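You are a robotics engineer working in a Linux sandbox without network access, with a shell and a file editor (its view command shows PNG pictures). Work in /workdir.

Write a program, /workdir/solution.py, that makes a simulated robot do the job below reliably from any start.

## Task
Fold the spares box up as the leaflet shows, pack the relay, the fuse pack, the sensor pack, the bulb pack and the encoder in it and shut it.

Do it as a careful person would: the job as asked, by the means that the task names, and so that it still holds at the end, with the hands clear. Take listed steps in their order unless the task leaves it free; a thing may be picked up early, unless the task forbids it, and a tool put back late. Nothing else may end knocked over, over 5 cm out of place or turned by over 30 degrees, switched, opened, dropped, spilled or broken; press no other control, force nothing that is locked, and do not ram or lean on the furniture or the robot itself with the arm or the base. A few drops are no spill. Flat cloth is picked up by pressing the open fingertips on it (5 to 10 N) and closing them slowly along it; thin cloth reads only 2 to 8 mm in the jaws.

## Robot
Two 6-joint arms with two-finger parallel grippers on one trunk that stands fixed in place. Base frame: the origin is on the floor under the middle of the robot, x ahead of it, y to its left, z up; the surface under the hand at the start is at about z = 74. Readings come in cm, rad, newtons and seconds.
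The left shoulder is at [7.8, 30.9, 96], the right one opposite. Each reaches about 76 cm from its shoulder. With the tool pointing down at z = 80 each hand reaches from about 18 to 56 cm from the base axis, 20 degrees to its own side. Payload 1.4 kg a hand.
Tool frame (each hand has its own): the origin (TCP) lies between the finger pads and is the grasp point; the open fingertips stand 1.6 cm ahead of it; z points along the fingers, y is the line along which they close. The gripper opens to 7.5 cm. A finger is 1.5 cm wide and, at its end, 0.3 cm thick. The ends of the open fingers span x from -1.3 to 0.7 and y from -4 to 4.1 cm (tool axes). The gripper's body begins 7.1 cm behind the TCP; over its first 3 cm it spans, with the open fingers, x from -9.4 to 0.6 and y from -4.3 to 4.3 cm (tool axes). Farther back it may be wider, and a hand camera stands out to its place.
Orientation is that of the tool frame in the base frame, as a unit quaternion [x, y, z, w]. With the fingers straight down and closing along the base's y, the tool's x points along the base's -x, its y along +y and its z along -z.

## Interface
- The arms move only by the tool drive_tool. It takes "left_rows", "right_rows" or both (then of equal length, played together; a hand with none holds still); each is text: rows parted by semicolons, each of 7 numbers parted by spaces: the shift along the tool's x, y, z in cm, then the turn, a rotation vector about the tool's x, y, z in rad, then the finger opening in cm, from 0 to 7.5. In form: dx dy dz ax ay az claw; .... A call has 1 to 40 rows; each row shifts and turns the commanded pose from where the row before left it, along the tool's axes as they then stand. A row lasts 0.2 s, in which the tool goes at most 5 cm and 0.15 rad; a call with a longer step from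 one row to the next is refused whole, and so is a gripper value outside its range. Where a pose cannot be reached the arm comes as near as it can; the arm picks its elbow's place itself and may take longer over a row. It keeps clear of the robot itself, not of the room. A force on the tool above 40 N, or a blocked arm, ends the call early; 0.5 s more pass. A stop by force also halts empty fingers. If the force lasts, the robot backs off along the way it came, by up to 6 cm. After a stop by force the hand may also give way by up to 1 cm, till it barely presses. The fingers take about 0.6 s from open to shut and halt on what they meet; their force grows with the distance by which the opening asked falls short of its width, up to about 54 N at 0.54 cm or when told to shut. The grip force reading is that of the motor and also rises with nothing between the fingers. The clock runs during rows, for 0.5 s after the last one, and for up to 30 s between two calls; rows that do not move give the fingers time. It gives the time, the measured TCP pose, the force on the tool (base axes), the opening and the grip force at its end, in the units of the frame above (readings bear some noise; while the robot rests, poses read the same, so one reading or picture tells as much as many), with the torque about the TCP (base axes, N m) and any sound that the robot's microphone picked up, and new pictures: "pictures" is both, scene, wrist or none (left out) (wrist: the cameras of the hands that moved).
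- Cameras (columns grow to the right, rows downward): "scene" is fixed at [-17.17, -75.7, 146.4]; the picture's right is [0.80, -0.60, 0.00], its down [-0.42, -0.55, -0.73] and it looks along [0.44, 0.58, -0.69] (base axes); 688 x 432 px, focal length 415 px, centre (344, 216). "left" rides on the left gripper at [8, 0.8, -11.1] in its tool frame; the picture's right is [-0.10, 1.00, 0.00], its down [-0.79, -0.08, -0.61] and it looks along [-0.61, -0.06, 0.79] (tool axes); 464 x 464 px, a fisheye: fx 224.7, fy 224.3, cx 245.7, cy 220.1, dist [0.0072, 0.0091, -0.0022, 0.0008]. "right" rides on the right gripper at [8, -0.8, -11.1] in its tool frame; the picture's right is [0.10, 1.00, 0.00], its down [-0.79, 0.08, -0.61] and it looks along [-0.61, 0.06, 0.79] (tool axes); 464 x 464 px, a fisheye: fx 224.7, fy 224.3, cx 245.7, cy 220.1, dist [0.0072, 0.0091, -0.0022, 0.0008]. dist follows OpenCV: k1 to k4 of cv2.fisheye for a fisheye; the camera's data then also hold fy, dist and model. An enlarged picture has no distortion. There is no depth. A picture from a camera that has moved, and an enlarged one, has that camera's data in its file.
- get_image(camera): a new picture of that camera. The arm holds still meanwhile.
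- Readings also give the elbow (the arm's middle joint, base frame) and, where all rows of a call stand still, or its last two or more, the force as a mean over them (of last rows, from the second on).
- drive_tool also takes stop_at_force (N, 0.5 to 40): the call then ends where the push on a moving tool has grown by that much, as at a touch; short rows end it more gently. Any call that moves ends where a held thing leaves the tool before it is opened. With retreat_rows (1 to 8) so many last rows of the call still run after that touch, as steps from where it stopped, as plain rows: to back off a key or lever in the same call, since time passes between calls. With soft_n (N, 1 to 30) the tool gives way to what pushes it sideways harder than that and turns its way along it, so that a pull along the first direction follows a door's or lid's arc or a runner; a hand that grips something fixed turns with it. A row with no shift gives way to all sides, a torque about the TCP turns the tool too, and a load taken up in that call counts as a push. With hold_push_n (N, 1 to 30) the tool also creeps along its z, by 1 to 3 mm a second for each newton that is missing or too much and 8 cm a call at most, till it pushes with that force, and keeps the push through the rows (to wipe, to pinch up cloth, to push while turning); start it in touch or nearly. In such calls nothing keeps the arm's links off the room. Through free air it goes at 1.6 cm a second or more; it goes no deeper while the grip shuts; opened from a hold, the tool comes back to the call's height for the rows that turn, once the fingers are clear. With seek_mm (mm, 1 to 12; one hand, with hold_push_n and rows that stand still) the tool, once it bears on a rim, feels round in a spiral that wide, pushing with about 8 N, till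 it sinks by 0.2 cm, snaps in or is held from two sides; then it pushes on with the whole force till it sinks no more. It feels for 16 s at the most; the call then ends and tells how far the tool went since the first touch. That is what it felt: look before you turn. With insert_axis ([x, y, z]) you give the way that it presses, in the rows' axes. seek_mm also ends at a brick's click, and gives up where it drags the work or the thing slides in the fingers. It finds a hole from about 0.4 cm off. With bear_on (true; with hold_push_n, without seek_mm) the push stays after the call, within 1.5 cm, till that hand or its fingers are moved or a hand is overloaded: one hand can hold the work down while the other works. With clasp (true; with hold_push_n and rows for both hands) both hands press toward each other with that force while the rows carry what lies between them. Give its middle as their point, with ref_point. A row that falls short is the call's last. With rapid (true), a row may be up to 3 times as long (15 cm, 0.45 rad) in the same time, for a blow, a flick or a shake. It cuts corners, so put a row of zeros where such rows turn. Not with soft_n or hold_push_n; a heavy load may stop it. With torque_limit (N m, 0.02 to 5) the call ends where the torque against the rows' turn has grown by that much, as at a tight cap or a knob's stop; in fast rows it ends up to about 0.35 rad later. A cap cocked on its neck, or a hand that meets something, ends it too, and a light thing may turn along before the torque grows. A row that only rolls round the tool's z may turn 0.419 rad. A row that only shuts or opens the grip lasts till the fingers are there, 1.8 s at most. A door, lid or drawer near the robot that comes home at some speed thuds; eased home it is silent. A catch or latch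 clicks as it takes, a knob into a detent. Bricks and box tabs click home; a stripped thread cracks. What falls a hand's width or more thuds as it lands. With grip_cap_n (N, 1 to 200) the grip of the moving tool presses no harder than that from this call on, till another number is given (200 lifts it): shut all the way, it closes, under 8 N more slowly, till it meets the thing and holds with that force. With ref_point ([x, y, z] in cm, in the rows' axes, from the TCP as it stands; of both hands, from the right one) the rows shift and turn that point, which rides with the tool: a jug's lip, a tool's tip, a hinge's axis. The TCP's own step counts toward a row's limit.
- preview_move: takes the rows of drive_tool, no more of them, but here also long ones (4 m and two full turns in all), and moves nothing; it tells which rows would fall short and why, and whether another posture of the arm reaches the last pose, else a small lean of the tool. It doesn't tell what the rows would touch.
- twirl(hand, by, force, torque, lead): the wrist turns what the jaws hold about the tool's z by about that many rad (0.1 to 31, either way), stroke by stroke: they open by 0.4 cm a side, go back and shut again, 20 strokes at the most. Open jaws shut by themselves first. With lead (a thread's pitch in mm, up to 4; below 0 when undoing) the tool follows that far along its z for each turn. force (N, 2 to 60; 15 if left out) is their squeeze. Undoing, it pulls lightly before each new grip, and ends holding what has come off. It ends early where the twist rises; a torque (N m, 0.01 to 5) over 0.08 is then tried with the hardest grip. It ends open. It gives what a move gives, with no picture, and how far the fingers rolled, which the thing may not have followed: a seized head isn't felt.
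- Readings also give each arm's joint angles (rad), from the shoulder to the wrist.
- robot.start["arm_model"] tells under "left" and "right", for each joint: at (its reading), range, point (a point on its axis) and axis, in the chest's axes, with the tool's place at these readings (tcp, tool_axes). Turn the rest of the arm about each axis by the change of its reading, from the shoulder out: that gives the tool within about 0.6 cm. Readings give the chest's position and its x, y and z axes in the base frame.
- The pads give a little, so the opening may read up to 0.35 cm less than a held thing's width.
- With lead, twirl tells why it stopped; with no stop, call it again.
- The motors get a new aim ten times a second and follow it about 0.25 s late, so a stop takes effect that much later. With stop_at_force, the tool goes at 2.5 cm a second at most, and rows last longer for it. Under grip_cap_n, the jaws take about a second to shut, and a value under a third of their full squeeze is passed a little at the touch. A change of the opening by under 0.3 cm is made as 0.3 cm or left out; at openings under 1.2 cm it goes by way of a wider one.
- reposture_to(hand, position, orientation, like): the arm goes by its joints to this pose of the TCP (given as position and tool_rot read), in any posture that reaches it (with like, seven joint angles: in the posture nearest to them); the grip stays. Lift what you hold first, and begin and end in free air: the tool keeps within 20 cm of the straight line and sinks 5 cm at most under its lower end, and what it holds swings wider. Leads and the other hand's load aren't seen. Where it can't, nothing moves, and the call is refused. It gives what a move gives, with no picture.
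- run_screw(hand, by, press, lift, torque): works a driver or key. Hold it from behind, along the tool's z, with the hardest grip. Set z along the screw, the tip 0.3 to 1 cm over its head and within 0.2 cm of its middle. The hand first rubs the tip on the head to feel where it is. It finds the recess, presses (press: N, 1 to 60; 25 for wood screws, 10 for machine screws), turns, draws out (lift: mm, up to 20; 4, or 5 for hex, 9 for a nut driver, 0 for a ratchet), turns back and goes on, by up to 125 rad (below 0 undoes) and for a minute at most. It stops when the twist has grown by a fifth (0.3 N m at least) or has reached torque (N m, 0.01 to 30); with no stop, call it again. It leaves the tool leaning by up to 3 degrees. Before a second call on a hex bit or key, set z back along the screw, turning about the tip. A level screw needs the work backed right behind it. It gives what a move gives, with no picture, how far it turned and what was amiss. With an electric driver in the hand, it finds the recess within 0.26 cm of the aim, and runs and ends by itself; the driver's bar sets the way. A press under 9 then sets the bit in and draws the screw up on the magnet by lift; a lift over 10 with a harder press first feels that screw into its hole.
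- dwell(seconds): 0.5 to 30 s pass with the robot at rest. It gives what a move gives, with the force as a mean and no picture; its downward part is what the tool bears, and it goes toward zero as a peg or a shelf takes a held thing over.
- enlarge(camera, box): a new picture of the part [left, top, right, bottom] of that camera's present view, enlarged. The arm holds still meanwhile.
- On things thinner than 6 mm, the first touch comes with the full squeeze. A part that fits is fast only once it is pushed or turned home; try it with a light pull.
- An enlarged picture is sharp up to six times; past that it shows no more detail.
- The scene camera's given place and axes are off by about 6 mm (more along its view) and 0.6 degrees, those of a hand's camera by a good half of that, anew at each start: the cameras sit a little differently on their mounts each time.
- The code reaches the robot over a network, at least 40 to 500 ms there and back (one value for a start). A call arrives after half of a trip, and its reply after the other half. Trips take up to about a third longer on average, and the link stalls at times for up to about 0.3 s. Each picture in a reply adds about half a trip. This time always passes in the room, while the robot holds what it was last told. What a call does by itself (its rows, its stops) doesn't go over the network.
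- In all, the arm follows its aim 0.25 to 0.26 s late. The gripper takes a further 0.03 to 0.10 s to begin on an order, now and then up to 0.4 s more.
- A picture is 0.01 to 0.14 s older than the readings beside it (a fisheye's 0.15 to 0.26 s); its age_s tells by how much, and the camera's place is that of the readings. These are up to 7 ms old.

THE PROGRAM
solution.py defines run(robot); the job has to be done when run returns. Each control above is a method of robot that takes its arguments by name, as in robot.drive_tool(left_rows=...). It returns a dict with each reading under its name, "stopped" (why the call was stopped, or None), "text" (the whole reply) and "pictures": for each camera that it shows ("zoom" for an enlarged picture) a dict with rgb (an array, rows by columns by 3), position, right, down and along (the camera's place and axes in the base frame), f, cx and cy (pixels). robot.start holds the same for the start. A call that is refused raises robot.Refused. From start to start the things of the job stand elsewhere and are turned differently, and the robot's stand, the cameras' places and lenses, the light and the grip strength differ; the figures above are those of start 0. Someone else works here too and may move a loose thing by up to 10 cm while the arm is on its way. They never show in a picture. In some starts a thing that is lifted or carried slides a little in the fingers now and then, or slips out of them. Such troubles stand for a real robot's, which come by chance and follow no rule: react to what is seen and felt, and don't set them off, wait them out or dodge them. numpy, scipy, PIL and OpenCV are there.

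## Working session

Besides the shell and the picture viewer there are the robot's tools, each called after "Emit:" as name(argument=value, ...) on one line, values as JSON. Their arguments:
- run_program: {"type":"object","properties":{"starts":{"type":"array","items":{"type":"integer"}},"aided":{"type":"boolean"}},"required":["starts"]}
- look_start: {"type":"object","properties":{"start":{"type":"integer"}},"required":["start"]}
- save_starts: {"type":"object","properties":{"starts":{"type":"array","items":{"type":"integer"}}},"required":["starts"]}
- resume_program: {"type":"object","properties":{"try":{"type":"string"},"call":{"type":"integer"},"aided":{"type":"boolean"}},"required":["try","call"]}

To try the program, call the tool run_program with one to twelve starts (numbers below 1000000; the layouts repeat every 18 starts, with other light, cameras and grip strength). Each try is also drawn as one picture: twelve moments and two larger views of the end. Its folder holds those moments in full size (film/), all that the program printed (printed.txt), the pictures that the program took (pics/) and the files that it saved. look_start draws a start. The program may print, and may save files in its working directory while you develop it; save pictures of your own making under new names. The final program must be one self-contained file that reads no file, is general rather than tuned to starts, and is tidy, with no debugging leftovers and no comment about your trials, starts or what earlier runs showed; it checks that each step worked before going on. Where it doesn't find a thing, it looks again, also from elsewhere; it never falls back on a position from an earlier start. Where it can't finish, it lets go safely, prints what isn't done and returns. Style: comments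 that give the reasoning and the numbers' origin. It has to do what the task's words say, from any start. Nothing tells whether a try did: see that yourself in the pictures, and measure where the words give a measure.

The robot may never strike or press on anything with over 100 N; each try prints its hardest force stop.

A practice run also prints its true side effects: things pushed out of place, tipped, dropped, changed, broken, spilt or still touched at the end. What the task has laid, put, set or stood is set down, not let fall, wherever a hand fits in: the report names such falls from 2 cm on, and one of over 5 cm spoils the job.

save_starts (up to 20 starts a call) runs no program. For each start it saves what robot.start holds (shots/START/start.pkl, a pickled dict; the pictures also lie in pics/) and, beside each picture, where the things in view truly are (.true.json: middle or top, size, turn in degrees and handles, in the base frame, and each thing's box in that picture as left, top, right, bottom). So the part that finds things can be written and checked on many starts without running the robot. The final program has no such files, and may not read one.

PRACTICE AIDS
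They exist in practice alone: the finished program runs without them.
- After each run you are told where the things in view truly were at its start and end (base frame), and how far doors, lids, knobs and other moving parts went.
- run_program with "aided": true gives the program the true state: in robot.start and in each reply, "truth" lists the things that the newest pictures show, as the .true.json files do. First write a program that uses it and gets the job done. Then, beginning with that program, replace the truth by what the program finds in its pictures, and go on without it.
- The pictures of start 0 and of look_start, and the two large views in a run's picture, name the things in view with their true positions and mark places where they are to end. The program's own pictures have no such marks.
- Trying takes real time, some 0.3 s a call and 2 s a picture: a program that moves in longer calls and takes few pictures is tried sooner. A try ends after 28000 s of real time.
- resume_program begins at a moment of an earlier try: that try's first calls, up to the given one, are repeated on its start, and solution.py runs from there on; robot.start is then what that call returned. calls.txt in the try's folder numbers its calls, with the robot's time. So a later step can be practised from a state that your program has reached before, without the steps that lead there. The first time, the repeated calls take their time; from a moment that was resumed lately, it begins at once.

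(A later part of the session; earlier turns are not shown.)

```bash
cd /workdir; cat src/h_ways.py src/i_plan.py
```

```text
# ---------------------------------------------------------------------------------------------------- ways to work
SIDES = ["right side", "left side"]
FRONT = ["front", "top", "inner", "right tab", "left tab"]
ROLLED = FRONT + ["right front ear", "left front ear"]
END = TIP - .3 * X                     # the middle of the shut fingers' end, which is 1.5 by 0.6 cm


class Way:
    """One way to do a step: the hand, and its key poses and openings in the frame of the box or item. The hand has to
    keep off the box but for the panels in `ignores`. It bears with `force`, or with `least` if it can't do more, on
    the points in `stands`, which need the table under them."""
    cost, force, least, stands, ignores = 0.0, 0.0, 0.0, np.zeros((1, 3)), []
    sweeps = []                        # angles that the creases pass, at which the box must not meet the hand that holds it
    shared = None                      # how many of the key poses that hand stays for, if not for all


def combinations(kind, *fixed, **choices):
    """A way for each combination of the choices, which also serves as its key."""
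    ways = []
    for values in itertools.product(*choices.values()):
        ways.append(kind(*fixed, **dict(zip(choices, values))))
        ways[-1].key = (kind.__name__, *values)
    return ways


def bearing(deg):
    """Unit vectors in a crease's frame, at these angles up from the flat panel."""
    return np.stack([cos(deg), 0 * cos(deg), sin(deg)], -1)


def strip(wall, top, up, bend, out):
    """The point `out` cm along the panel beyond a wall and its top, with the wall at `up` and the rest bent by `bend`."""
    return wall * bearing(up) + top * bearing(up + bend / 2) + out * bearing(up + bend)


class Astride(Way):
    """A hand astride a crease, `station` cm from its middle, closing across it. `sign` says which way round the hand
    is, and `lean` how far it leans along the crease. The crease's frame has x out along the flat panel and z up."""
    CHOICES = dict(hand=HANDS, sign=[1, -1], lean=[-30, -15, 0, 15, 30])

    def __init__(self, name, hand, station, sign, lean):
        self.name, self.hand, self.sign, self.lean, self.cost = name, hand, sign, lean, abs(lean) / 30
        k = NAMES.index(name)
        out, along = np.cross(Z, AXIS[k]), station + 22 * ("wing" in name)
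        self.frame = pose(np.column_stack([out, np.cross(Z, out), Z]), PIVOT[k] + abs(AXIS[k]) * along)

    def finger(self, opening, side):
        """The tip of the outer (1) or inner (-1) finger, in the tool frame."""
        return TIP + np.asarray(side * self.sign * opening / 2)[..., None] * Y

    def at(self, tilt, opening, x, z, side=-1):
        """The pose with that finger's tip at (x, z) of the crease's frame. A positive tilt raises the outer finger."""
        R = turn(Y, -np.asarray(tilt, float)) @ turn(X, self.lean) @ frame(-Z, self.sign * Y)
        place = np.asarray(x)[..., None] * X + (np.asarray(z)[..., None] + .5 * abs(sin(self.lean))) * Z
        return self.frame @ placed(R, place, self.finger(np.asarray(opening, float), side))


class Fold(Astride):
    """One finger pins the card inside the crease, the other works the flap from outside, up to a tilt of `tilt`.
    The two creases of the front wall's top bend as one."""
    force, least = 26.0, 20.0          # with less, the flap levers the pinned panel off the table
    GAP = .6                           # between the outer pad and the flap's edge, for the hand to come down
    HOOKS = 27                         # the angle from which the flap's edge slides up a closing pad (friction 0.5)

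    def __init__(self, box, name, hand, station, sign, lean, tilt):
        super().__init__(name, hand, station, sign, lean)
        self.creases, outer = ("top,inner", "inner") if name == "top" else (name, name)
        x = np.arange(3, 6, .02)
        self.length = x[_inside(NAMES.index(outer), apply(self.frame, x[:, None] * X)) > 0].max()
        self.angle, self.tilt = box[self.creases], tilt
        self.inset = min(5.6, OPEN - self.GAP - self.length * max(cos(self.angle), 0))
        self.cost += (49 - tilt) / 15 if self.angle < self.HOOKS else abs(42 - tilt) / 15
        # The last pose is for a look at the flap's inner face: from straight above, a standing flap is seen edge-on.
        self.openings, over = np.array([OPEN, OPEN, 6, 3, OPEN, OPEN]), max(self.length * sin(self.angle), 2) + 2.5
        self.poses = self.at([-2, -2, tilt / 2, tilt, tilt, tilt / 2], self.openings, -self.inset, [over, .15, .15, .15, .15, 7])
        self.stands = apply(self.frame, [[-self.inset, 0, 0], [0, 0, 0]])
        self.ignores = list(itertools.compress(NAMES, CARRIES[NAMES.index(name)]))


class Hold(Astride):
    """A grip on both faces of a standing wall, `height` cm up: to draw the box over the table, or to hold it down
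    with that wall upright."""

    def __init__(self, name, hand, station, sign, lean, force=0.0, height=2.2):
        super().__init__(name, hand, station, sign, lean)
        self.openings, self.force, self.least = np.array([5, 5, 0]), force, .6 * force
        self.poses = self.at(0, 0, np.array([.8, .8, 0]) if name != "front" else -.34, np.array([6.5, height, height]))
        self.ignores, self.stands = ROLLED if name == "front" else [name], apply(self.frame, [[-1, 0, 0]]) * (force > 0)


class Press(Way):
    """Shut fingers that press on a spot by the lowest corner of their end, to pin the box while the other hand works.
    They lean out from the arm's foot and to one side, and are rolled from the middle of the wrist's range."""
    CHOICES = dict(hand=HANDS, lean=[-15, 0, 15, 30, 42], side=[-32, -16, 0, 16, 32], roll=[-90, -45, 0, 45, 90])

    def __init__(self, arms, base, force, spot, hand, lean, side, roll):
        self.hand, self.force, self.least, self.stands, self.openings = hand, force, .6 * force, np.array([spot]), np.zeros(2)
        self.ignores = ROLLED if spot[2] > 1 else []
        self.out = base[:3, :3].T @ unit((apply(base, spot) - arms[hand].foot) * [1, 1, 0])
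        R = turn(self.out, side) @ turn(np.cross(self.out, Z), lean) @ frame(-Z, -self.out) @ turn(Z, roll)
        self.point = END - np.clip(8 * R[2], -1, 1) * [.75, .3, 0]
        self.poses = placed(R, self.stands + [[0, 0, 6], [0, 0, 0]], self.point)
        # The nearer to the box's middle, the less the box tends to turn about the fingers.
        self.cost = norm(self.stands[0]) / 8 + np.hypot(lean, side) / 40


class Seat(Way):
    """Shut fingers press on the top of the rolled wall, with the 1.5 cm of their ends across it."""
    force, least, ignores = 24.0, 18.0, ROLLED

    def __init__(self, hand, station, sign, lean):
        self.hand, self.stands, self.openings, self.cost = hand, np.array([[station, -7.7, 4.95]]), np.zeros(2), abs(lean) / 20
        self.poses = placed(turn(Y, lean) @ frame(-Z, sign * Y), self.stands + [[0, 0, 5], [0, 0, 0]], END)


class Poke(Way):
    """Shut fingers push an ear round while the other hand holds the box. They lean back so that only their tips
    touch it, low down: a push at its top would tip the side wall in and jam the ear on the card under it, or later
    bend the wall out. `facing` is the angle from the push to the tool's x at first; the hand follows a share of the turn.
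    Where room is short it starts with only a `part` of its lean, since the first degrees take little force."""
    CHOICES = dict(hand=HANDS, facing=range(-150, 181, 30), share=[1, .66, .33, 0], part=[1, .35])
    RADIUS, HEIGHT = 4.3, 1.7

    def __init__(self, box, name, hand, facing, share, part):
        self.name, self.hand, self.ignores = name, hand, [name]
        side = PARENT[NAMES.index(name)]
        mirror = np.r_[np.sign(OUTLINE[NAMES.index(name)].mean(0)), 1]
        way = lambda deg: (cos(deg)[:, None] * Y - sin(deg)[:, None] * X) * mirror
        self.angles = e = np.arange(-27, 142, 3.0)
        ahead, off = way(e + 90), facing + (share - 1) * e
        # Over their last 3.2 cm the fingers widen by 1.3 cm on their backs and by 1.9 cm on the side of the tool's -x.
        lean = 5 + atan(np.hypot(1.3 * sin(off), 1.9 * np.minimum(cos(off), 0)), 3.2)
        R = turn(np.cross(ahead, Z), lean * np.interp(e, [0, 33], [part, 1])) @ frame(-Z, way(e + 90 + off))
        clear = CARD / 2 + np.hypot(.75 * cos(off), .3 * sin(off))
        tips = [9.65, 7.82, self.HEIGHT] * mirror + self.RADIUS * way(e) - clear[:, None] * ahead
        # On a side wall that leans out, the ear rises as it turns in; tips that got under it would lever the wall down.
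        leaning = about(PIVOT[side], AXIS[side], np.clip(box.angles[side], 72, 90) - 92)
        self.path, self.ahead = placed(R, apply(leaning, tips), END), rotate(leaning, ahead)
        self.claws, self.points = 0 * e, np.tile(END, (len(e), 1))
        self.pushes = np.interp(e, [-8, 15, 141], [0, 1, 2.5])[:, None] * self.ahead
        keys = self.path[np.searchsorted(e, [-27, 0, 30, 63, 100, 141])]
        self.poses = np.concatenate([raised(keys[:1], 6), keys, raised(keys[3:4], 6)])
        self.openings, self.cost = np.zeros(len(self.poses)), lean.mean() / 25 + 1.5 * (1 - part)


class Roll(Astride):
    """A fingertip gets under the raised edge of the front strip, pushes it up till the wall stands, and bends the inner
    wall over and down. The other finger then meets it from outside the front wall."""
    WALL, TOP, INNER, OVERLAP = 4.79, .68, 4.67, 1.47
    ignores, sweeps = FRONT, [{"front": 90, "top": half, "inner": half} for half in (15, 30, 45, 60)]

    def __init__(self, box, hand, station, sign, lean, tilt):
        super().__init__("front", hand, station, sign, lean)
        first, rise = np.clip(box["top,inner"], 0, 150), np.arange(np.clip(box["front"] - 6, 0, 84), 90, 3)
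        self.angles = bend = np.r_[first + 0 * rise, np.linspace(first, 180, int((180 - first) / 3) + 1)]
        up, self.bent = np.r_[rise, np.full(len(bend) - len(rise), 90)], len(rise)
        # The edge rides on the finger's back, which is 22 degrees steeper than the finger, till the strip is steeper still.
        edge, back = strip(self.WALL, self.TOP, up, bend, self.INNER), 112 + tilt
        tips = edge - self.OVERLAP * bearing(np.maximum(up + bend, back)) + .3 * bearing(np.maximum(up + np.minimum(bend, 120), back) - 90)
        tips[:, 2] = np.maximum(tips[:, 2], .35)
        tilts = np.maximum(np.interp(bend, [0, 60, 90, 160], [tilt, max(tilt, -42), -30, 0]) + up - 90, tilt)
        # The outer fingertip stays 1 cm below the front wall's top. Once the push on the strip is downward, it has to
        # hold that wall against the ears, or the strip would come to lie on them.
        claws = np.maximum((np.where(up < 90, .15, np.interp(bend, [55, 90], [1, .15])) - (tips * bearing(up - 90)).sum(1)) / np.maximum(sin(up - tilts), .3),
                           ((tips * bearing(up)).sum(1) - 3.8) / np.maximum(-cos(up - tilts), .1))
        self.claws = np.clip(claws, 0, np.where(bend > 90, OPEN, np.clip((tips[:, 2] - 2.5) / sin(-tilt), 0, OPEN)))
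        self.path, self.points = self.at(tilts, self.claws, tips[:, 0], tips[:, 2]), self.finger(self.claws, -1)
        self.ahead = rotate(self.frame, bearing(up + bend + 90))
        # While the edge rides on the finger, friction lifts it, and that needs a push along the strip.
        rising = (np.interp(up + bend, [first, first + 9], [-.5, 1.5])[:, None] * bearing(up + bend + 90) -
                  np.interp(up + bend, [back, back + 25], [4, 0])[:, None] * bearing(up + bend / 2) +
                  np.interp(first, [45, 90], [0, 3.5]) * bearing(up + 90))
        self.touch = 3 * (edge[0, 2] < 2.6)                # under a low edge, the finger slides along the table
        inward, down = (np.interp(bend, [0, 15, 45, 90, 135, 180], f) for f in ([1.5, 3.5, 2.5, 3, 2.5, 1.5], [0, 0, 1, 5, 6, 4]))
        self.pushes = rotate(self.frame, np.where(up[:, None] < 90, rising, -np.c_[inward, 0 * bend, down]))
        start = tips[0] + 1.5 * bearing(max(up[0] + first, 90) - 90)
        claw, now = min(self.claws[0] + 2.5 * (first > 60), OPEN), strip(self.WALL, self.TOP, box["front"], first, self.INNER)
        entry = self.at(tilts[0], claw, max(now[0] + 2, start[0]), np.array([max(now[2], start[2], 3) + 3, start[2]]))
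        keys = np.r_[0, self.bent // 2, np.linspace(self.bent, len(bend) - 1, 5).astype(int)]
        self.poses = np.concatenate([entry, self.path[keys], self.at([10], 0, -.34, 1.8)])
        self.openings, self.cost = np.r_[claw, claw, self.claws[keys], 0], self.cost + (50 + tilt) / 20


class Raise(Hold):
    """A grip on the lid's flap or one of its wings, which swings the lid and the back wall up as one piece."""
    ANGLE = 56

    def __init__(self, box, name, hand, station, sign, lean):
        super().__init__(name, hand, station, sign, lean)
        swing = lambda deg: about(PIVOT[NAMES.index("back")], X, deg)
        self.angles = np.arange(self.ANGLE, min(box["back"], 40), -1.5)[::-1]
        self.path, self.claws, self.points = swing(self.angles) @ self.poses[2], 0 * self.angles, np.tile(TIP, (len(self.angles), 1))
        # A slight pull along the lid keeps its own crease straight.
        self.ahead, self.pushes = rotate(swing(self.angles), Z), rotate(swing(self.angles), [0, 2, 3])
        self.rest = swing(.6 * (self.ANGLE - 14)) @ self.poses[2]
        self.poses = np.concatenate([inv(box.base) @ box.panels()[NAMES.index("lid")] @ self.poses, self.path[[len(self.path) // 2, -1]]])
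        self.openings = np.r_[self.openings, 0, 0]


class Shut(Astride):
    """The outer finger gets under the raised lid, pushes it up and bends it over the box. From ALONE degrees on, its
    push holds the box down by itself. The flap, whose crease can't be set beyond 90 degrees, would land on the front
    wall at LANDS degrees, so from NEAR on the inner finger stands before it, ready to tuck it in."""
    WALL, LID, LEVER, ALONE, NEAR, LANDS = 4.84, 15.32, 10.5, 51, 69, 77
    ignores, shared, touch, sweeps = NAMES, 7, 0, [{"back": 90, "lid": lid} for lid in (20, 32, 44, ALONE + 3)]

    def __init__(self, box, hand, station, sign, lean, tilt):
        super().__init__("back", hand, station, sign, lean)
        first, rise = np.clip(box["lid"], 0, self.ALONE - 3), np.arange(np.clip(box["back"], 0, 84) - 3, 90, 3)
        self.angles = bend = np.r_[first + 0 * rise, np.arange(90, first, -1.5)[::-1]]
        up, self.bent = np.r_[rise, np.full(len(bend) - len(rise), 90)], len(rise)
        edge, slope = strip(self.WALL, 0, up, bend, self.LID), up + bend
        # The lid's edge rides on the finger's pad till the lid is the steeper of the two.
        inset = np.interp(slope, [50, 90], [2.2, self.LID - self.LEVER])
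        self.tips = edge - inset[:, None] * bearing(np.maximum(slope, 90 + tilt)) + .2 * bearing(slope - 90)
        tilts = np.where(up < 90, tilt, np.interp(bend, [0, 35, 50, 75, 84], [tilt, max(tilt, -34), -20, -5, -10]))
        self.claws = np.full(len(bend), OPEN)
< truncated lines 220-241 >
... = NOTHING

    def __init__(self, item, hand, lengthwise, lean, spare):
        self.hand, self.width, self.cost = hand, item.size[1 - lengthwise], abs(lean) / 30 + lengthwise + (3 - spare) / 2
        heights = .45 + .75 * abs(sin(lean)) + .8 * cos(lean) + np.array([7.5, 3, 0])
        self.poses = placed(turn(Z, 90 * lengthwise) @ turn(Y, lean) @ frame(-Z, X), np.outer(heights, Z), END - .8 * Z)
        self.openings = np.full(3, min(self.width + spare, OPEN))


class Rake(Press):
    """Shut fingers press on an item that no grip can get at, and slide it by `shift`."""
    CHOICES = dict(hand=HANDS, lean=[-20, 0, 20, 45, 54, 62], side=range(-48, 49, 16), roll=range(-90, 91, 45))

    def __init__(self, arms, item, shift, **slant):
        super().__init__(arms, item.T, 6.0, (0, 0, item.size[2]), **slant)
        self.shift, self.ignores = shift, []
        # The hand comes in from the side that the item is to go to, where there is room.
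        self.poses, self.openings = pose(p=np.outer([.5, 0, 1, 1], shift)) @ self.poses[[0, 1, 1, 0]], np.zeros(4)
        self.stands = np.array([1.4 * self.shift])


# ---------------------------------------------------------------------------------------------------- planning
Plan = namedtuple("Plan", "way holder place cost")


class Planner:
    """Chooses among the ways to do a step, and among the places that the box or an item could be taken to."""
    FOOTING = 4.5                      # a step may shift the box by some cm, so its weight keeps this far from the table's edge

    def __init__(self, hands):
        self.hands, self.spurned = hands, Counter()      # how often each way has failed, by its key

    def costs(self, ways, bases, margin=5):
        """[way, place]: low for a plain way with stiff postures, far from the joints' stops and near where the arm is;
        infinite if it comes within `margin` degrees of a stop, meets the room, can't push hard enough or would bear on air."""
        table, chunk = np.full((len(ways), len(bases)), np.inf), 1 + 20000 // max(len(bases), 1)
        for h, arm in self.hands.arm.items():
            own = [k for k, way in enumerate(ways) if way.hand == h]
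            for some in (np.array(own[k:k + chunk]) for k in range(0, len(own), chunk)):
                poses, stands, force, least = (np.array([getattr(ways[k], name) for k in some]) for name in ("poses", "stands", "force", "least"))
                cost = np.array([ways[k].cost + 1.5 * self.spurned[ways[k].key] for k in some])
                w, b = np.nonzero((lookup(self.hands.room.inland, apply(bases[:, None], stands[:, None])) > 1).all(-1))
                for key in (1, -2):                      # two key poses rule out most pairs
                    fits = arm.room(arm.solve(bases[b] @ poses[w, key])) > margin
                    w, b = w[fits], b[fits]
                    fits = (self.hands.room.gap(apply((bases[b] @ poses[w, key])[:, None], PALM[:, :3])) > PALM[:, 3]).all(1)
                    w, b = w[fits], b[fits]
                q = arm.solve(bases[b, None] @ poses[w])
                room, soft = arm.room(q).min(1), arm.softness(q[:, 1:]).max(1)
                total = cost[w] + 10 / np.maximum(room, 4) + (soft * force[w] / 10) ** 2 + .2 * norm(q[:, 0] - self.hands.joints(h))
                table[some[w], b] = np.where((room > margin) & (soft * least[w] < arm.LEAD), total, np.inf)
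        return table

    def ranked(self, ways, base, margin=5):
        """The ways that are possible at this place, cheapest first."""
        costs = self.costs(ways, base[None], margin)[:, 0]
        return [ways[k] for k in np.argsort(costs) if costs[k] < np.inf]

    def postures(self, way, base):
        """The way's postures and openings, and its aims too: the robot keeps those off itself, and a push puts them
        some cm aside."""
        arm = self.hands.arm[way.hand]
        q = arm.solve(base @ way.poses)
        return np.vstack([q, q + arm.give(q, -way.force * Z, TIP)]), np.tile(way.openings, 2)

    def gap(self, way, base, litter=NOTHING, box=None):
        """The least room that a way leaves to the room, the litter, the box (at `base` unless given) and the joints' stops."""
        arm, (q, openings) = self.hands.arm[way.hand], self.postures(way, base)
        cloud = np.vstack([(box or Box(base, self.hands.box.angles)).cloud(way.ignores), litter])
        centres, radii = arm.balls(q, openings)
        return min((to_platform(centres) - radii).min() - 1, (np.minimum(q - arm.low, arm.high - q).min() - .02) * 20,
                   self.hands.clearance(way.hand, q[:len(q) // 2], way.openings, cloud[cloud[:, 2] > TABLE + .6], tips=False).min())

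    def mate(self, way, holders, costs, base, litter, spare):
        """The number of the cheapest holder that keeps 1.5 cm from the working arm, and off the panels that it moves.
        Holders that don't fit at this place at all get an infinite cost."""
        arm, fit = self.hands.arm[OTHER[way.hand]], [k for k in np.argsort(costs) if costs[k] < np.inf and holders[k].hand != way.hand]
        centres, radii = self.hands.arm[way.hand].balls(*(part[:way.shared] for part in self.postures(way, base)))
        centres, radii = centres.reshape(-1, 3), np.tile(radii + 1.2 + spare, len(centres))
        gap = lambda c, r, centres, radii: (cdist(c.reshape(-1, 3), centres) - radii).min(1).reshape(c.shape[:-1]) - r
        still = list(itertools.compress(NAMES, ~CARRIES[NAMES.index(way.name)]))
        swept = np.vstack([Box(base, self.hands.box.angles).bent(angles).cloud(still) for angles in way.sweeps] + [np.zeros(3)])
        for first in range(0, min(len(fit), 600), 100):
            some = np.array(fit[first:first + 100])
            c, r = arm.balls(arm.solve(base @ np.array([holders[k].poses[-1] for k in some])), 0)
            free = gap(c, r, centres, radii).min(1) > 0
            for k in some[free][gap(c[free], r, swept, 0).min(1, initial=np.inf) > 0][:12]:
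                if self.gap(holders[k], base, litter) < spare:
                    costs[k] = np.inf
                    continue
                balls = arm.balls(*self.postures(holders[k], base))
                if gap(*balls, centres, radii).min() > 0 and (not way.shared or gap(*balls, swept, 0).min() > 0):
                    return k
        return None

    def choose(self, ways, holders, bases, effort=0, litter=NOTHING, allowed=lambda place: True):
        """The best way and place, with a way for the other hand to hold the box if `holders` are given. A place that
        the box is yet to be drawn to has to leave more room, since the box won't get there exactly."""
        margin, spare = (5, .3) if len(bases) == 1 else (8, .7)
        own, second = self.costs(ways, bases, margin) + effort, {}
        rank = own.copy()
        if holders:                        # a sample of the holders tells roughly how well each place can be held
            some = holders[::1 + len(holders) * len(bases) // 200000]
            rough = self.costs(some, bases, margin)
            for h in HANDS:
                rank[[w.hand == h for w in ways]] += rough[[w.hand != h for w in some]].min(0, initial=np.inf)
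        budget = 2500
        while budget > 0 and np.isfinite(rank.min(initial=np.inf)):
            w, b = np.unravel_index(rank.argmin(), rank.shape)
            rank[w, b], budget = np.inf, budget - 1
            rank[w] += .05                 # so that one hopeless way, or place, doesn't use up all the tries
            rank[:, b] += .02
            if self.gap(ways[w], bases[b], litter) < spare:
                continue
            if not allowed(b):
                rank[:, b] = np.inf
                continue
            if not holders:
                return Plan(ways[w], None, b, own[w, b])
            if b not in second:
                second[b] = self.costs(holders, bases[b:b + 1], margin)[:, 0]
            k = self.mate(ways[w], holders, second[b], bases[b], litter, spare)
            if k is not None:
                return Plan(ways[w], holders[k], b, own[w, b] + second[b][k])
            budget -= 20
            rank[w] += .15
        return None

    def grips(self, walls=SIDES, force=0.0, height=2.2, stations=(-3, 0, 3)):
        return combinations(Hold, name=[n for n in walls if self.hands.box[n] > 50], hand=HANDS, station=stations, sign=[1, -1],
                            lean=[-36, -24, -12, 0, 12, 24, 36], force=[force], height=[height])

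    def sweep(self, goal):
        """The ground that the box covers on its way to `goal`."""
        box = self.hands.box
        cloud = np.vstack([Box(base, box.angles).cloud() for base in blend(box.base, goal, np.linspace(0, 1, 7))])
        return cloud[cloud[:, 2] < TABLE + 5.5] * [1, 1, 0] + TABLE * Z

    def footing(self, bases):
        """How far the box's base and its centre of weight are from the table's edge, were it at these places."""
        box = self.hands.box
        return np.min([lookup(self.hands.room.inland, apply(bases, p)) for p in (np.zeros(3), apply(inv(box.base), box.cloud().mean(0)))], 0)

    def places(self):
        """Where the box can be drawn to by a standing wall, beginning with where it is: the places, the effort for
        each, and a function that gives the grip for one of them."""
        room, box = self.hands.room, self.hands.box
        grips = [way for way in self.ranked(self.grips(), box.base) if self.gap(way, box.base) > .3][:60]
        # Only while the box lies about crosswise before the robot can the hands get at all of its parts.
        steps = np.array(list(itertools.product(np.arange(26, 51, 1.5), np.arange(-27.5, 11, 2.5), range(-35, 36, 7))))
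        steps -= [*box.base[:2, 3], wrapped(2 * heading(box.base)) / 2]
        moved = lambda d: pose(turn(Z, heading(box.base) + d[:, 2]), box.base[:3, 3] + d * [1, 1, 0])
        rim, cloud = (apply(inv(box.base), p) for p in (apply(box.panels()[RIM_PANEL[::3]], RIM[::3]), box.cloud()))
        # The box's weight stays well on the table, and on its way it keeps 1.5 cm from all that has to stay.
        steps = steps[self.footing(moved(steps)) > 6]
        least = min(1.5, room.gap(apply(box.base, rim)).min())
        for part in (1, .75, .5, .25):
            steps = steps[room.gap(apply(moved(part * steps)[:, None], rim)).min(1) >= least - (part < 1) * .5]
        cost = np.maximum(self.costs(grips, moved(steps)), self.costs(grips, moved(steps / 2))) + self.costs(grips, box.base[None])
        effort = norm(steps * [1, 1, .3]) / 12 + .2 * cost.min(0, initial=np.inf) + .4 * np.maximum(9 - self.footing(moved(steps)), 0)
        low, way = cKDTree(cloud[cloud[:, 2] < 5.5] * [1, 1, 0]), inv(np.array([moved(part * steps) for part in np.linspace(1, .2, 5)]))
        for item in self.hands.loose:
            effort += item.bother * (low.query(apply(way, item.T[:3, 3]) * [1, 1, 0], distance_upper_bound=9)[0].min(0) < item.size[0] / 2 + 2)
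        keep = np.isfinite(effort)
        bases, cost = np.concatenate([box.base[None], moved(steps[keep])]), cost[:, keep]

        def grip(place):
            ends = blend(box.base, bases[place], [.5, 1])
            return next((grips[k] for k in np.argsort(cost[:, place - 1])[:8]
                         if cost[k, place - 1] < np.inf and min(self.gap(grips[k], base) for base in ends) > .5), None)

        return bases, np.r_[0 if self.footing(box.base) > self.FOOTING else np.inf, effort[keep]], grip

    def spots(self, item, zone=NOTHING):
        """Poses on the table at which an item lies clear of everything, and a cost for each: it is better off far from
        the box and the `zone`, and where several pictures have shown bare table."""
        room, p = self.hands.room, GRID[::5, ::5].reshape(-1, 3)
        p = p[(lookup(room.inland, p) > 4) & (lookup(room.to_things, p) > 5.5) & (lookup(room.to_tall, p) > 7)]
        apart = lambda cloud: cdist(p[:, :2], cloud[:, :2]).min(1, initial=np.inf)
        free = apart(np.vstack([self.hands.box.cloud(), zone]))
        keep = (free > item.size[0] / 2 + 3) & (apart(self.hands.litter(item)) > item.size[0] / 2 + 3.5)
        effort = np.maximum(18 - free, 0) / 4 + 2 * (lookup(room.to_doubt, p) < 4)
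        return pose(turn(Z, np.arange(0, 360, 45.0)[:, None]), p[keep]).reshape(-1, 4, 4), np.tile(effort[keep], 8)

    def carries(self, item):
        return combinations(Carry, item, hand=HANDS, lengthwise=[0, 1] if item.size[1] < item.size[0] < 6 else [0],
                            lean=[-47, -40, -30, -15, 0, 15, 30, 40, 47], spare=[3, 1.6])

    def landing(self, item, way, goals, costs, boxed):
        """The number of the cheapest goal at which this grip can set the item down. In the box the fingers need room
        only to let go; on the table, to take the item again."""
        parting, litter = Carry(item, *way.key[1:-1], spare=1 if boxed else 3), self.hands.litter(item)
        return next((k for k in np.argsort(costs)[:120]
                     if costs[k] < np.inf and self.gap(parting, goals[k], litter, self.hands.box) > (-.1 if boxed else 1)), None)

    def transfer(self, item, goals, effort=0, boxed=False):
        """The best grip that can take the item up and set it down at one of the goals: the way, its turn against the
        item, and the goal. A pack that is gripped up to 18 degrees askew turns square as the fingers close."""
        box, litter, grips = self.hands.box, self.hands.litter(item), self.carries(item)
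        yaws = np.arange(0, 360, 15.0) if item.name == "encoder" else np.array([0, 180, 18, -18, 162, 198.0])
        turns = pose(turn(Z, yaws))
        up = self.costs(grips, item.T @ turns, 3) + (item.name != "encoder") * (yaws % 180 > 0)
        grips, up = list(itertools.compress(grips, np.isfinite(up).any(1))), up[np.isfinite(up).any(1)]
        down = self.costs(grips, goals, 5 if boxed else 10) + effort
        for g in np.argsort(up.min(1, initial=np.inf) + down.min(1, initial=np.inf)):
            s = next((k for k in np.argsort(up[g]) if up[g, k] < np.inf and self.gap(grips[g], item.T @ turns[k], litter, box) > .1), None)
            t = None if s is None else self.landing(item, grips[g], goals, down[g], boxed)
            if t is not None:
                return grips[g], turns[s], goals[t]
        return None

    def by_way(self, item, slots):
        """A transfer to a spot on the table from which another grip can take the item on to one of the slots."""
        grips, (goals, effort) = self.carries(item), self.spots(item)
        grips = [way for way, costs in zip(grips, self.costs(grips, slots, 8)) if self.landing(item, way, slots, costs, True) is not None]
        costs = self.costs(grips, goals, 10) + effort / 3
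        best = costs.min(0, initial=np.inf)
        good = [k for k in np.argsort(best)[:600] if self.landing(item, grips[costs[:, k].argmin()], goals[[k]], best[[k]], False) == 0] if grips else []
        return self.transfer(item, goals[good], best[good])
```

```bash
cd /workdir; sed -n 195,370p src/j_job.py; sed -n 218,243p src/h_ways.py
```

```text
        self.approach(way)
        base = self.box.base
        if norm(base[:3, 3] - before[:3, 3]) > 2 or cdist(hands.litter()[:, :2], self.planner.sweep(goal)[len(FACE):, :2]).min(initial=9) < .3:
            raise Failed("the box or an item has been moved")
        self.grasp(way)
        if not hands.follow(h, raised(blend(base, goal, np.linspace(0, 1, 7)) @ way.poses[2], .4), step=1.5):
            hands.settle(h, goal @ way.poses[2])
        hands.box = Box(hands.pose(h) @ inv(way.poses[2]), self.box.angles).flat()
        hands.follow(h, self.box.base @ way.poses[[2, 1, 0]], [1.5, 5, 5], step=2.5)
        self.look(h, slack=3) or self.inspect()

    def both(self, ways, holders):
        """Plans a step for two hands, brings them to their places, and holds the box down with one of them."""
        hands = self.hands
        way, holder = self.plan(ways, holders)
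        if holder is None:
            self.approach(way)
            return way, holder
        self.approach(holder, way)
        if isinstance(holder, Hold):
            self.grasp(holder)
            self.bear(holder.hand, self.box.base @ holder.poses[2], TIP, holder.force)
        else:
            # On the narrow top of the front wall, a push toward the lid keeps the fingers from sliding off outward.
            high = holder.stands[0, 2] > 1
            hands.settle(holder.hand, self.box.base @ raised(holder.poses[1], 1), within=.15 if high else .4)
            self.bear(holder.hand, self.box.base @ raised(holder.poses[1], -.2), holder.point, holder.force, 2.5 * high * self.box.base[:3, 1])
            print("     holder at", apply(inv(self.box.base) @ hands.pose(holder.hand), holder.point))  # dbg
        self.look(way.hand)
        return way, holder

    def shove(self, way, first, last, stride, most, tries=4):
        """Pushes along the way's path against a crease. The arm yields by about 1 cm for every 2 N, so it goes by
        strides, and after each the push is corrected, by `most` N at most, for what the fingertip is off. Returns the
        angle that the tip has got to."""
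        hands, h, base = self.hands, way.hand, self.box.base
        tips = apply(base @ way.path, way.points)
        goal, reached, forward, aside = first, first, 0.0, np.zeros(3)
        for _ in range(3 * (last - first) // stride + tries):
            part = np.r_[goal + 3:min(reached + stride, last):3, max(goal, min(reached + stride, last))]
            goal, ahead = part[-1], rotate(base, way.ahead[part])
            push = rotate(base, way.pushes[part]) + forward * ahead + aside
            if hands.follow(h, base @ way.path[part], way.claws[part], (push, way.points[part]), step=1.5):
                raise Failed("the %s hand was stopped at the %s" % (h, way.name))
            tip = apply(hands.pose(h), way.points[goal])
            reached = max(reached, norm(tips[:goal + 1] - tip).argmin())
            lag, off = (tips[goal] - tip) @ ahead[-1], tips[reached] - tip
            off -= off @ ahead[-1] * ahead[-1]
            forward, aside = np.clip(forward + 1.2 * lag, -5, most), np.clip(aside + off, -4, 4)
            print("    goal %.0f at %.0f lag %.1f off" % (way.angles[goal], way.angles[reached], lag), (tip - tips[goal]) @ base[:3, :3], "fw %.1f op %.1f g%.0f" % (forward, hands.opening(h), hands.now[h + "_gripper_force"]))  # dbg
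            if goal == last and lag < .3:
                break
        return way.angles[reached]

    def push_up(self, way):
        """Gets a fingertip under a panel's raised edge and pushes till its wall stands."""
        h, base, rise = way.hand, self.box.base, np.r_[0:way.bent:3, way.bent]
        self.hands.settle(h, base @ raised(way.poses[1], .7), within=.25)
        push = rotate(base, way.pushes[rise])
        self.hands.follow(h, base @ way.poses[1], push=(-way.touch * Z, way.points[0]), still=1)
        self.hands.follow(h, base @ way.path[0], way.claws[0], (push[0] - way.touch * Z, way.points[0]), step=1.5, still=1)
        if way.name == "front": self.tell(way, "under")  # dbg
        if self.hands.follow(h, base @ way.path[rise], way.claws[rise], (push, TIP), step=1.5):
            raise Failed("the %s hand was stopped at the %s wall" % (h, way.name))
        self.tell(way, "up")  # dbg

    # ------------------------------------------------------------------------------------------------ walls and ears
    def pin(self, way, force, tilt, opening, claw=None, on=-1, **options):
        """Tilts and closes the hand while its inner finger pins the card where it is. The push bears on the point
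        `on`, from -1 at the inner finger to 1 at the outer one."""
        tilt, opening = np.broadcast_arrays(np.atleast_1d(tilt), opening)
        # With both tips down the push is shared; it passes to the inner one as the outer one rises.
        point = way.finger(opening, np.interp(tilt, [-2, 3], [-.6, -1]) + on + 1)
        return self.hands.follow(way.hand, self.box.base @ way.at(tilt, opening, -way.inset, -.4), opening if claw is None else claw,
                                 (-force * Z, point), step=1.2, **options)

    def lift(self, way, force):
        """A flap that lies too flat to get behind is taken up by friction: the outer pad presses on its edge with 12 N,
        and the hand tilts and closes so that the pad follows the edge's arc."""
        hands, length, angle = self.hands, way.length, way.angle
        level, touch = -2 * (angle < 10), way.inset + length * cos(angle)
        self.pin(way, force, level, touch + .1, still=1)
        self.pin(way, force, level, touch, touch - 1, still=3, grip_cap_n=12)
        inset = np.clip(hands.opening(way.hand) + .1 - length * cos(angle), way.inset - .6, way.inset + .6)
        a = np.arange(angle + 4, 80, 4)
        x, z, up = length * cos(a) + inset, length * sin(a) - CARD / 2, length * sin(angle) - CARD / 2
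        opening = np.sqrt(x * x + z * z - up * up)
        tilt = atan(z, x) - atan(up, opening)
        return self.pin(way, min(force, 24), tilt[tilt < way.tilt], opening[tilt < way.tilt], opening[tilt < way.tilt] - .9)

    def hook(self, way, force, last):
        """The outer finger closes on a raised flap till it stands, then climbs its back and bends it over to `last`."""
        a, level = np.linspace(80, last, 10), np.arange(OPEN, way.inset + .9, -.5)
        r = np.interp(a, [80, 130], [1, min(way.length - 1.3, (way.inset * sin(way.tilt) - .1) / sin(140 - way.tilt))])
        x, z = r * cos(a) + CARD * sin(a) + way.inset, r * sin(a) - CARD * cos(a) - CARD / 2
        tilt, opening = np.minimum(np.r_[0 * level, atan(z, x)], way.tilt), np.r_[level, np.maximum(np.hypot(x, z), 1.3)]
        return self.pin(way, force, tilt, opening, on=np.interp(np.r_[0 * level, a], [135, 165], [-1, -.55]), grip_cap_n=15, still=1)

    def fold(self, names, enough, last, stations=(-5, -2.5, 0, 2.5, 5), tilts=(49, 42, 35, 28)):
        """Folds flaps up, pass by pass, till each stays at `enough` degrees. One that falls short of that again and
        again is bent farther each time, and in the end may stay a little lower."""
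        hands, short = self.hands, Counter()
        creases = {name: "top,inner" if name == "top" else name for name in names}
        todo = lambda: [n for n in names if self.box[creases[n]] < enough - 2 * min(max(short[n] - 1, 0), 3)]
        ranges = lambda name: {creases[name]: (0, 30 if name == "top" else 95)}

        def once():
            way, _ = self.plan(lambda: [way for n in todo() for way in combinations(
                Fold, self.box, name=[n], station=[s * (.6 if "wing" in n else 1) for s in stations], tilt=tilts, **Astride.CHOICES)])
            h, hooks = way.hand, way.angle >= way.HOOKS
            self.approach(way)
            hands.settle(h, self.box.base @ way.at(-2, OPEN, -way.inset, 1), within=.15)
            force = self.bear(h, self.box.base @ way.at(-2 * (way.angle < 10), OPEN, -way.inset, -.4), way.finger(OPEN, -.6), way.force)
            stopped = self.hook(way, force, last + 4 * min(short[way.name], 2)) if hooks else self.lift(way, force)
            if stopped:
                hands.play(h, hands.aim[h], OPEN, still=2)
            else:
                hands.wait(SETTING if hooks or way.name == "top" else 3)
            # The hand opens with a light hold on the card, and rises straight off it so as not to drag it along.
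            along = rotate(inv(self.box.base @ way.frame), hands.pose(h)[:3, 2])
            tilt = atan(along[0], -along[2])
            if not stopped:
                self.pin(way, 10, tilt, np.linspace(hands.opening(h), OPEN, 4)[1:])
            away = [*way.at([tilt, tilt, tilt, tilt / 2], OPEN, -way.inset, [.15, 1.5, 3, 7]), way.poses[-1] if hooks else way.at(-2, OPEN, -way.inset, 7)]
            hands.follow(h, self.box.base @ away, OPEN)
            self.look(h, ranges(way.name), 3) or self.inspect(ranges(way.name))
            short[way.name] += enough - 14 < way.angle
            if way.name in todo() and self.box[way.creases] < way.angle + 2:
                raise Failed("the %s does not stay up" % way.name)

        self.until(lambda: not todo(), once, lambda: self.inspect({k: v for n in todo() for k, v in ranges(n).items()}, eye=(0, 20 * ("flap" in names), 27)), 10)

    def pins(self, spots, force):
        return combinations(Press, self.hands.arm, self.box.base, force, spot=spots, **Press.CHOICES)

    def fold_ears(self):
        hands, todo = self.hands, lambda: [n for n in EARS if self.box[n] < 73]
        # The box is pinned by its base, or by a panel that still lies flat.
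        spots = [(x, y, CARD / 2) for x in (-4, 0, 4) for y in (-4, 0, 4)] + [(0, y, CARD / 2) for y in (-10.5, 10.5, 17)]

        def once():
            way, holder = self.both(lambda: combinations(Poke, self.box, name=todo(), **Poke.CHOICES), lambda: self.pins(spots, 18))
            h, base, back = way.hand, self.box.base, np.flatnonzero(way.angles >= 63)[::-3]
            hands.settle(h, base @ way.path[0])
            self.shove(way, 0, len(way.path) - 1, 12, 8)
            hands.wait(SETTING)
            hands.follow(h, base @ way.path[back], push=(rotate(base, way.pushes[back]) * np.linspace(.6, 0, len(back))[:, None], END), step=2)
            hands.follow(h, base @ way.poses[-1])
            self.let_go(holder)
            hands.box = self.box.bent({way.name: 82})
            self.inspect({way.name: (0, 95), NAMES[PARENT[NAMES.index(way.name)]]: (60, 93)})
            if way.name in todo():
                raise Failed("the %s does not stay in" % way.name)

        self.until(lambda: not todo(), once, lambda: self.inspect({n: (0, 95) for n in todo()}), 8)

    # ------------------------------------------------------------------------------------------------ the front
    def straighten(self, name):
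        """A crease's friction holds a wall anywhere within some 7 degrees; after a pinch it stands at the upper end."""
        found = self.planner.choose(self.planner.grips([name]), [], self.box.base[None], litter=self.hands.litter())
        if found:
            self.approach(found.way)
            self.grasp(found.way)
            self.let_go(found.way)
            self.hands.box = self.box.bent({name: self.box[name] + 4})

    def rock(self, way):
        """The tabs meet the base 20 degrees early. Tilted outward, the inner pad draws the wall up and over. Upright
        again, so that it does not jam, a light grip then slides to the wall's foot and drags the tabs into their slots."""
        hands, h, base = self.hands, way.hand, self.box.base

        def squeeze(tilt, height, down, grip):
            hands.follow(h, base @ way.at(tilt, 0, -.34, height), 0, (3 * base[:3, 1] - down * Z, TIP), step=2, still=3, grip_cap_n=grip)
            self.tell(way, "squeeze %d %.1f %d %d" % (tilt, height, down, grip))  # dbg
            if hands.opening(h) < .3:
                raise Failed("the front wall is not between the fingers")
        tilts = np.where(up < 90, tilt, np.interp(bend, [0, 35, 50, 75, 84], [tilt, max(tilt, -34), -20, -5, -10]))
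        self.claws = np.full(len(bend), OPEN)
        self.path, self.points = self.at(tilts, OPEN, self.tips[:, 0], self.tips[:, 2], 1), self.finger(self.claws, 1)
        self.ahead = rotate(self.frame, bearing(slope + 90))
        self.pushes = 2 * self.ahead
        last = [self.tuck(self.NEAR, OPEN), self.tuck(self.LANDS, 5), self.path[-1]]
        if box["back,lid"] > 90 + self.ALONE + 8:          # a lid that has stayed this far down is met from above
            self.shared, self.poses = 0, np.array([raised(last[0], 8), *last])
        else:
            entry = raised(self.path[:1], -.5) @ pose(p=[[0, 0, -9], [0, 0, -2]])
            self.poses = np.array([*entry, *self.path[np.r_[0, self.bent // 2, self.bent, np.searchsorted(bend, [33, self.ALONE])]], *last])
        self.openings = np.r_[np.full(len(self.poses) - 2, OPEN), 5, OPEN]
        self.cost += (50 + tilt) / 20

    def tuck(self, lid, opening):
        """The outer finger on the lid at this angle, and the hand tilted so that the inner one just clears the front wall."""
        x, _, z = self.tips[np.searchsorted(self.angles, lid)]
        return self.at(min(lid - 60, 14), opening, x, z, 1)


class Carry(Way):
    """A grip on an item, across its width or its length, with `spare` cm more opening than it needs. The hand leans
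    only about the line along which it closes, so that both fingertips stay equally low, 0.45 cm over the table."""
    stands = NOTHING

    def __init__(self, item, hand, lengthwise, lean, spare):
```

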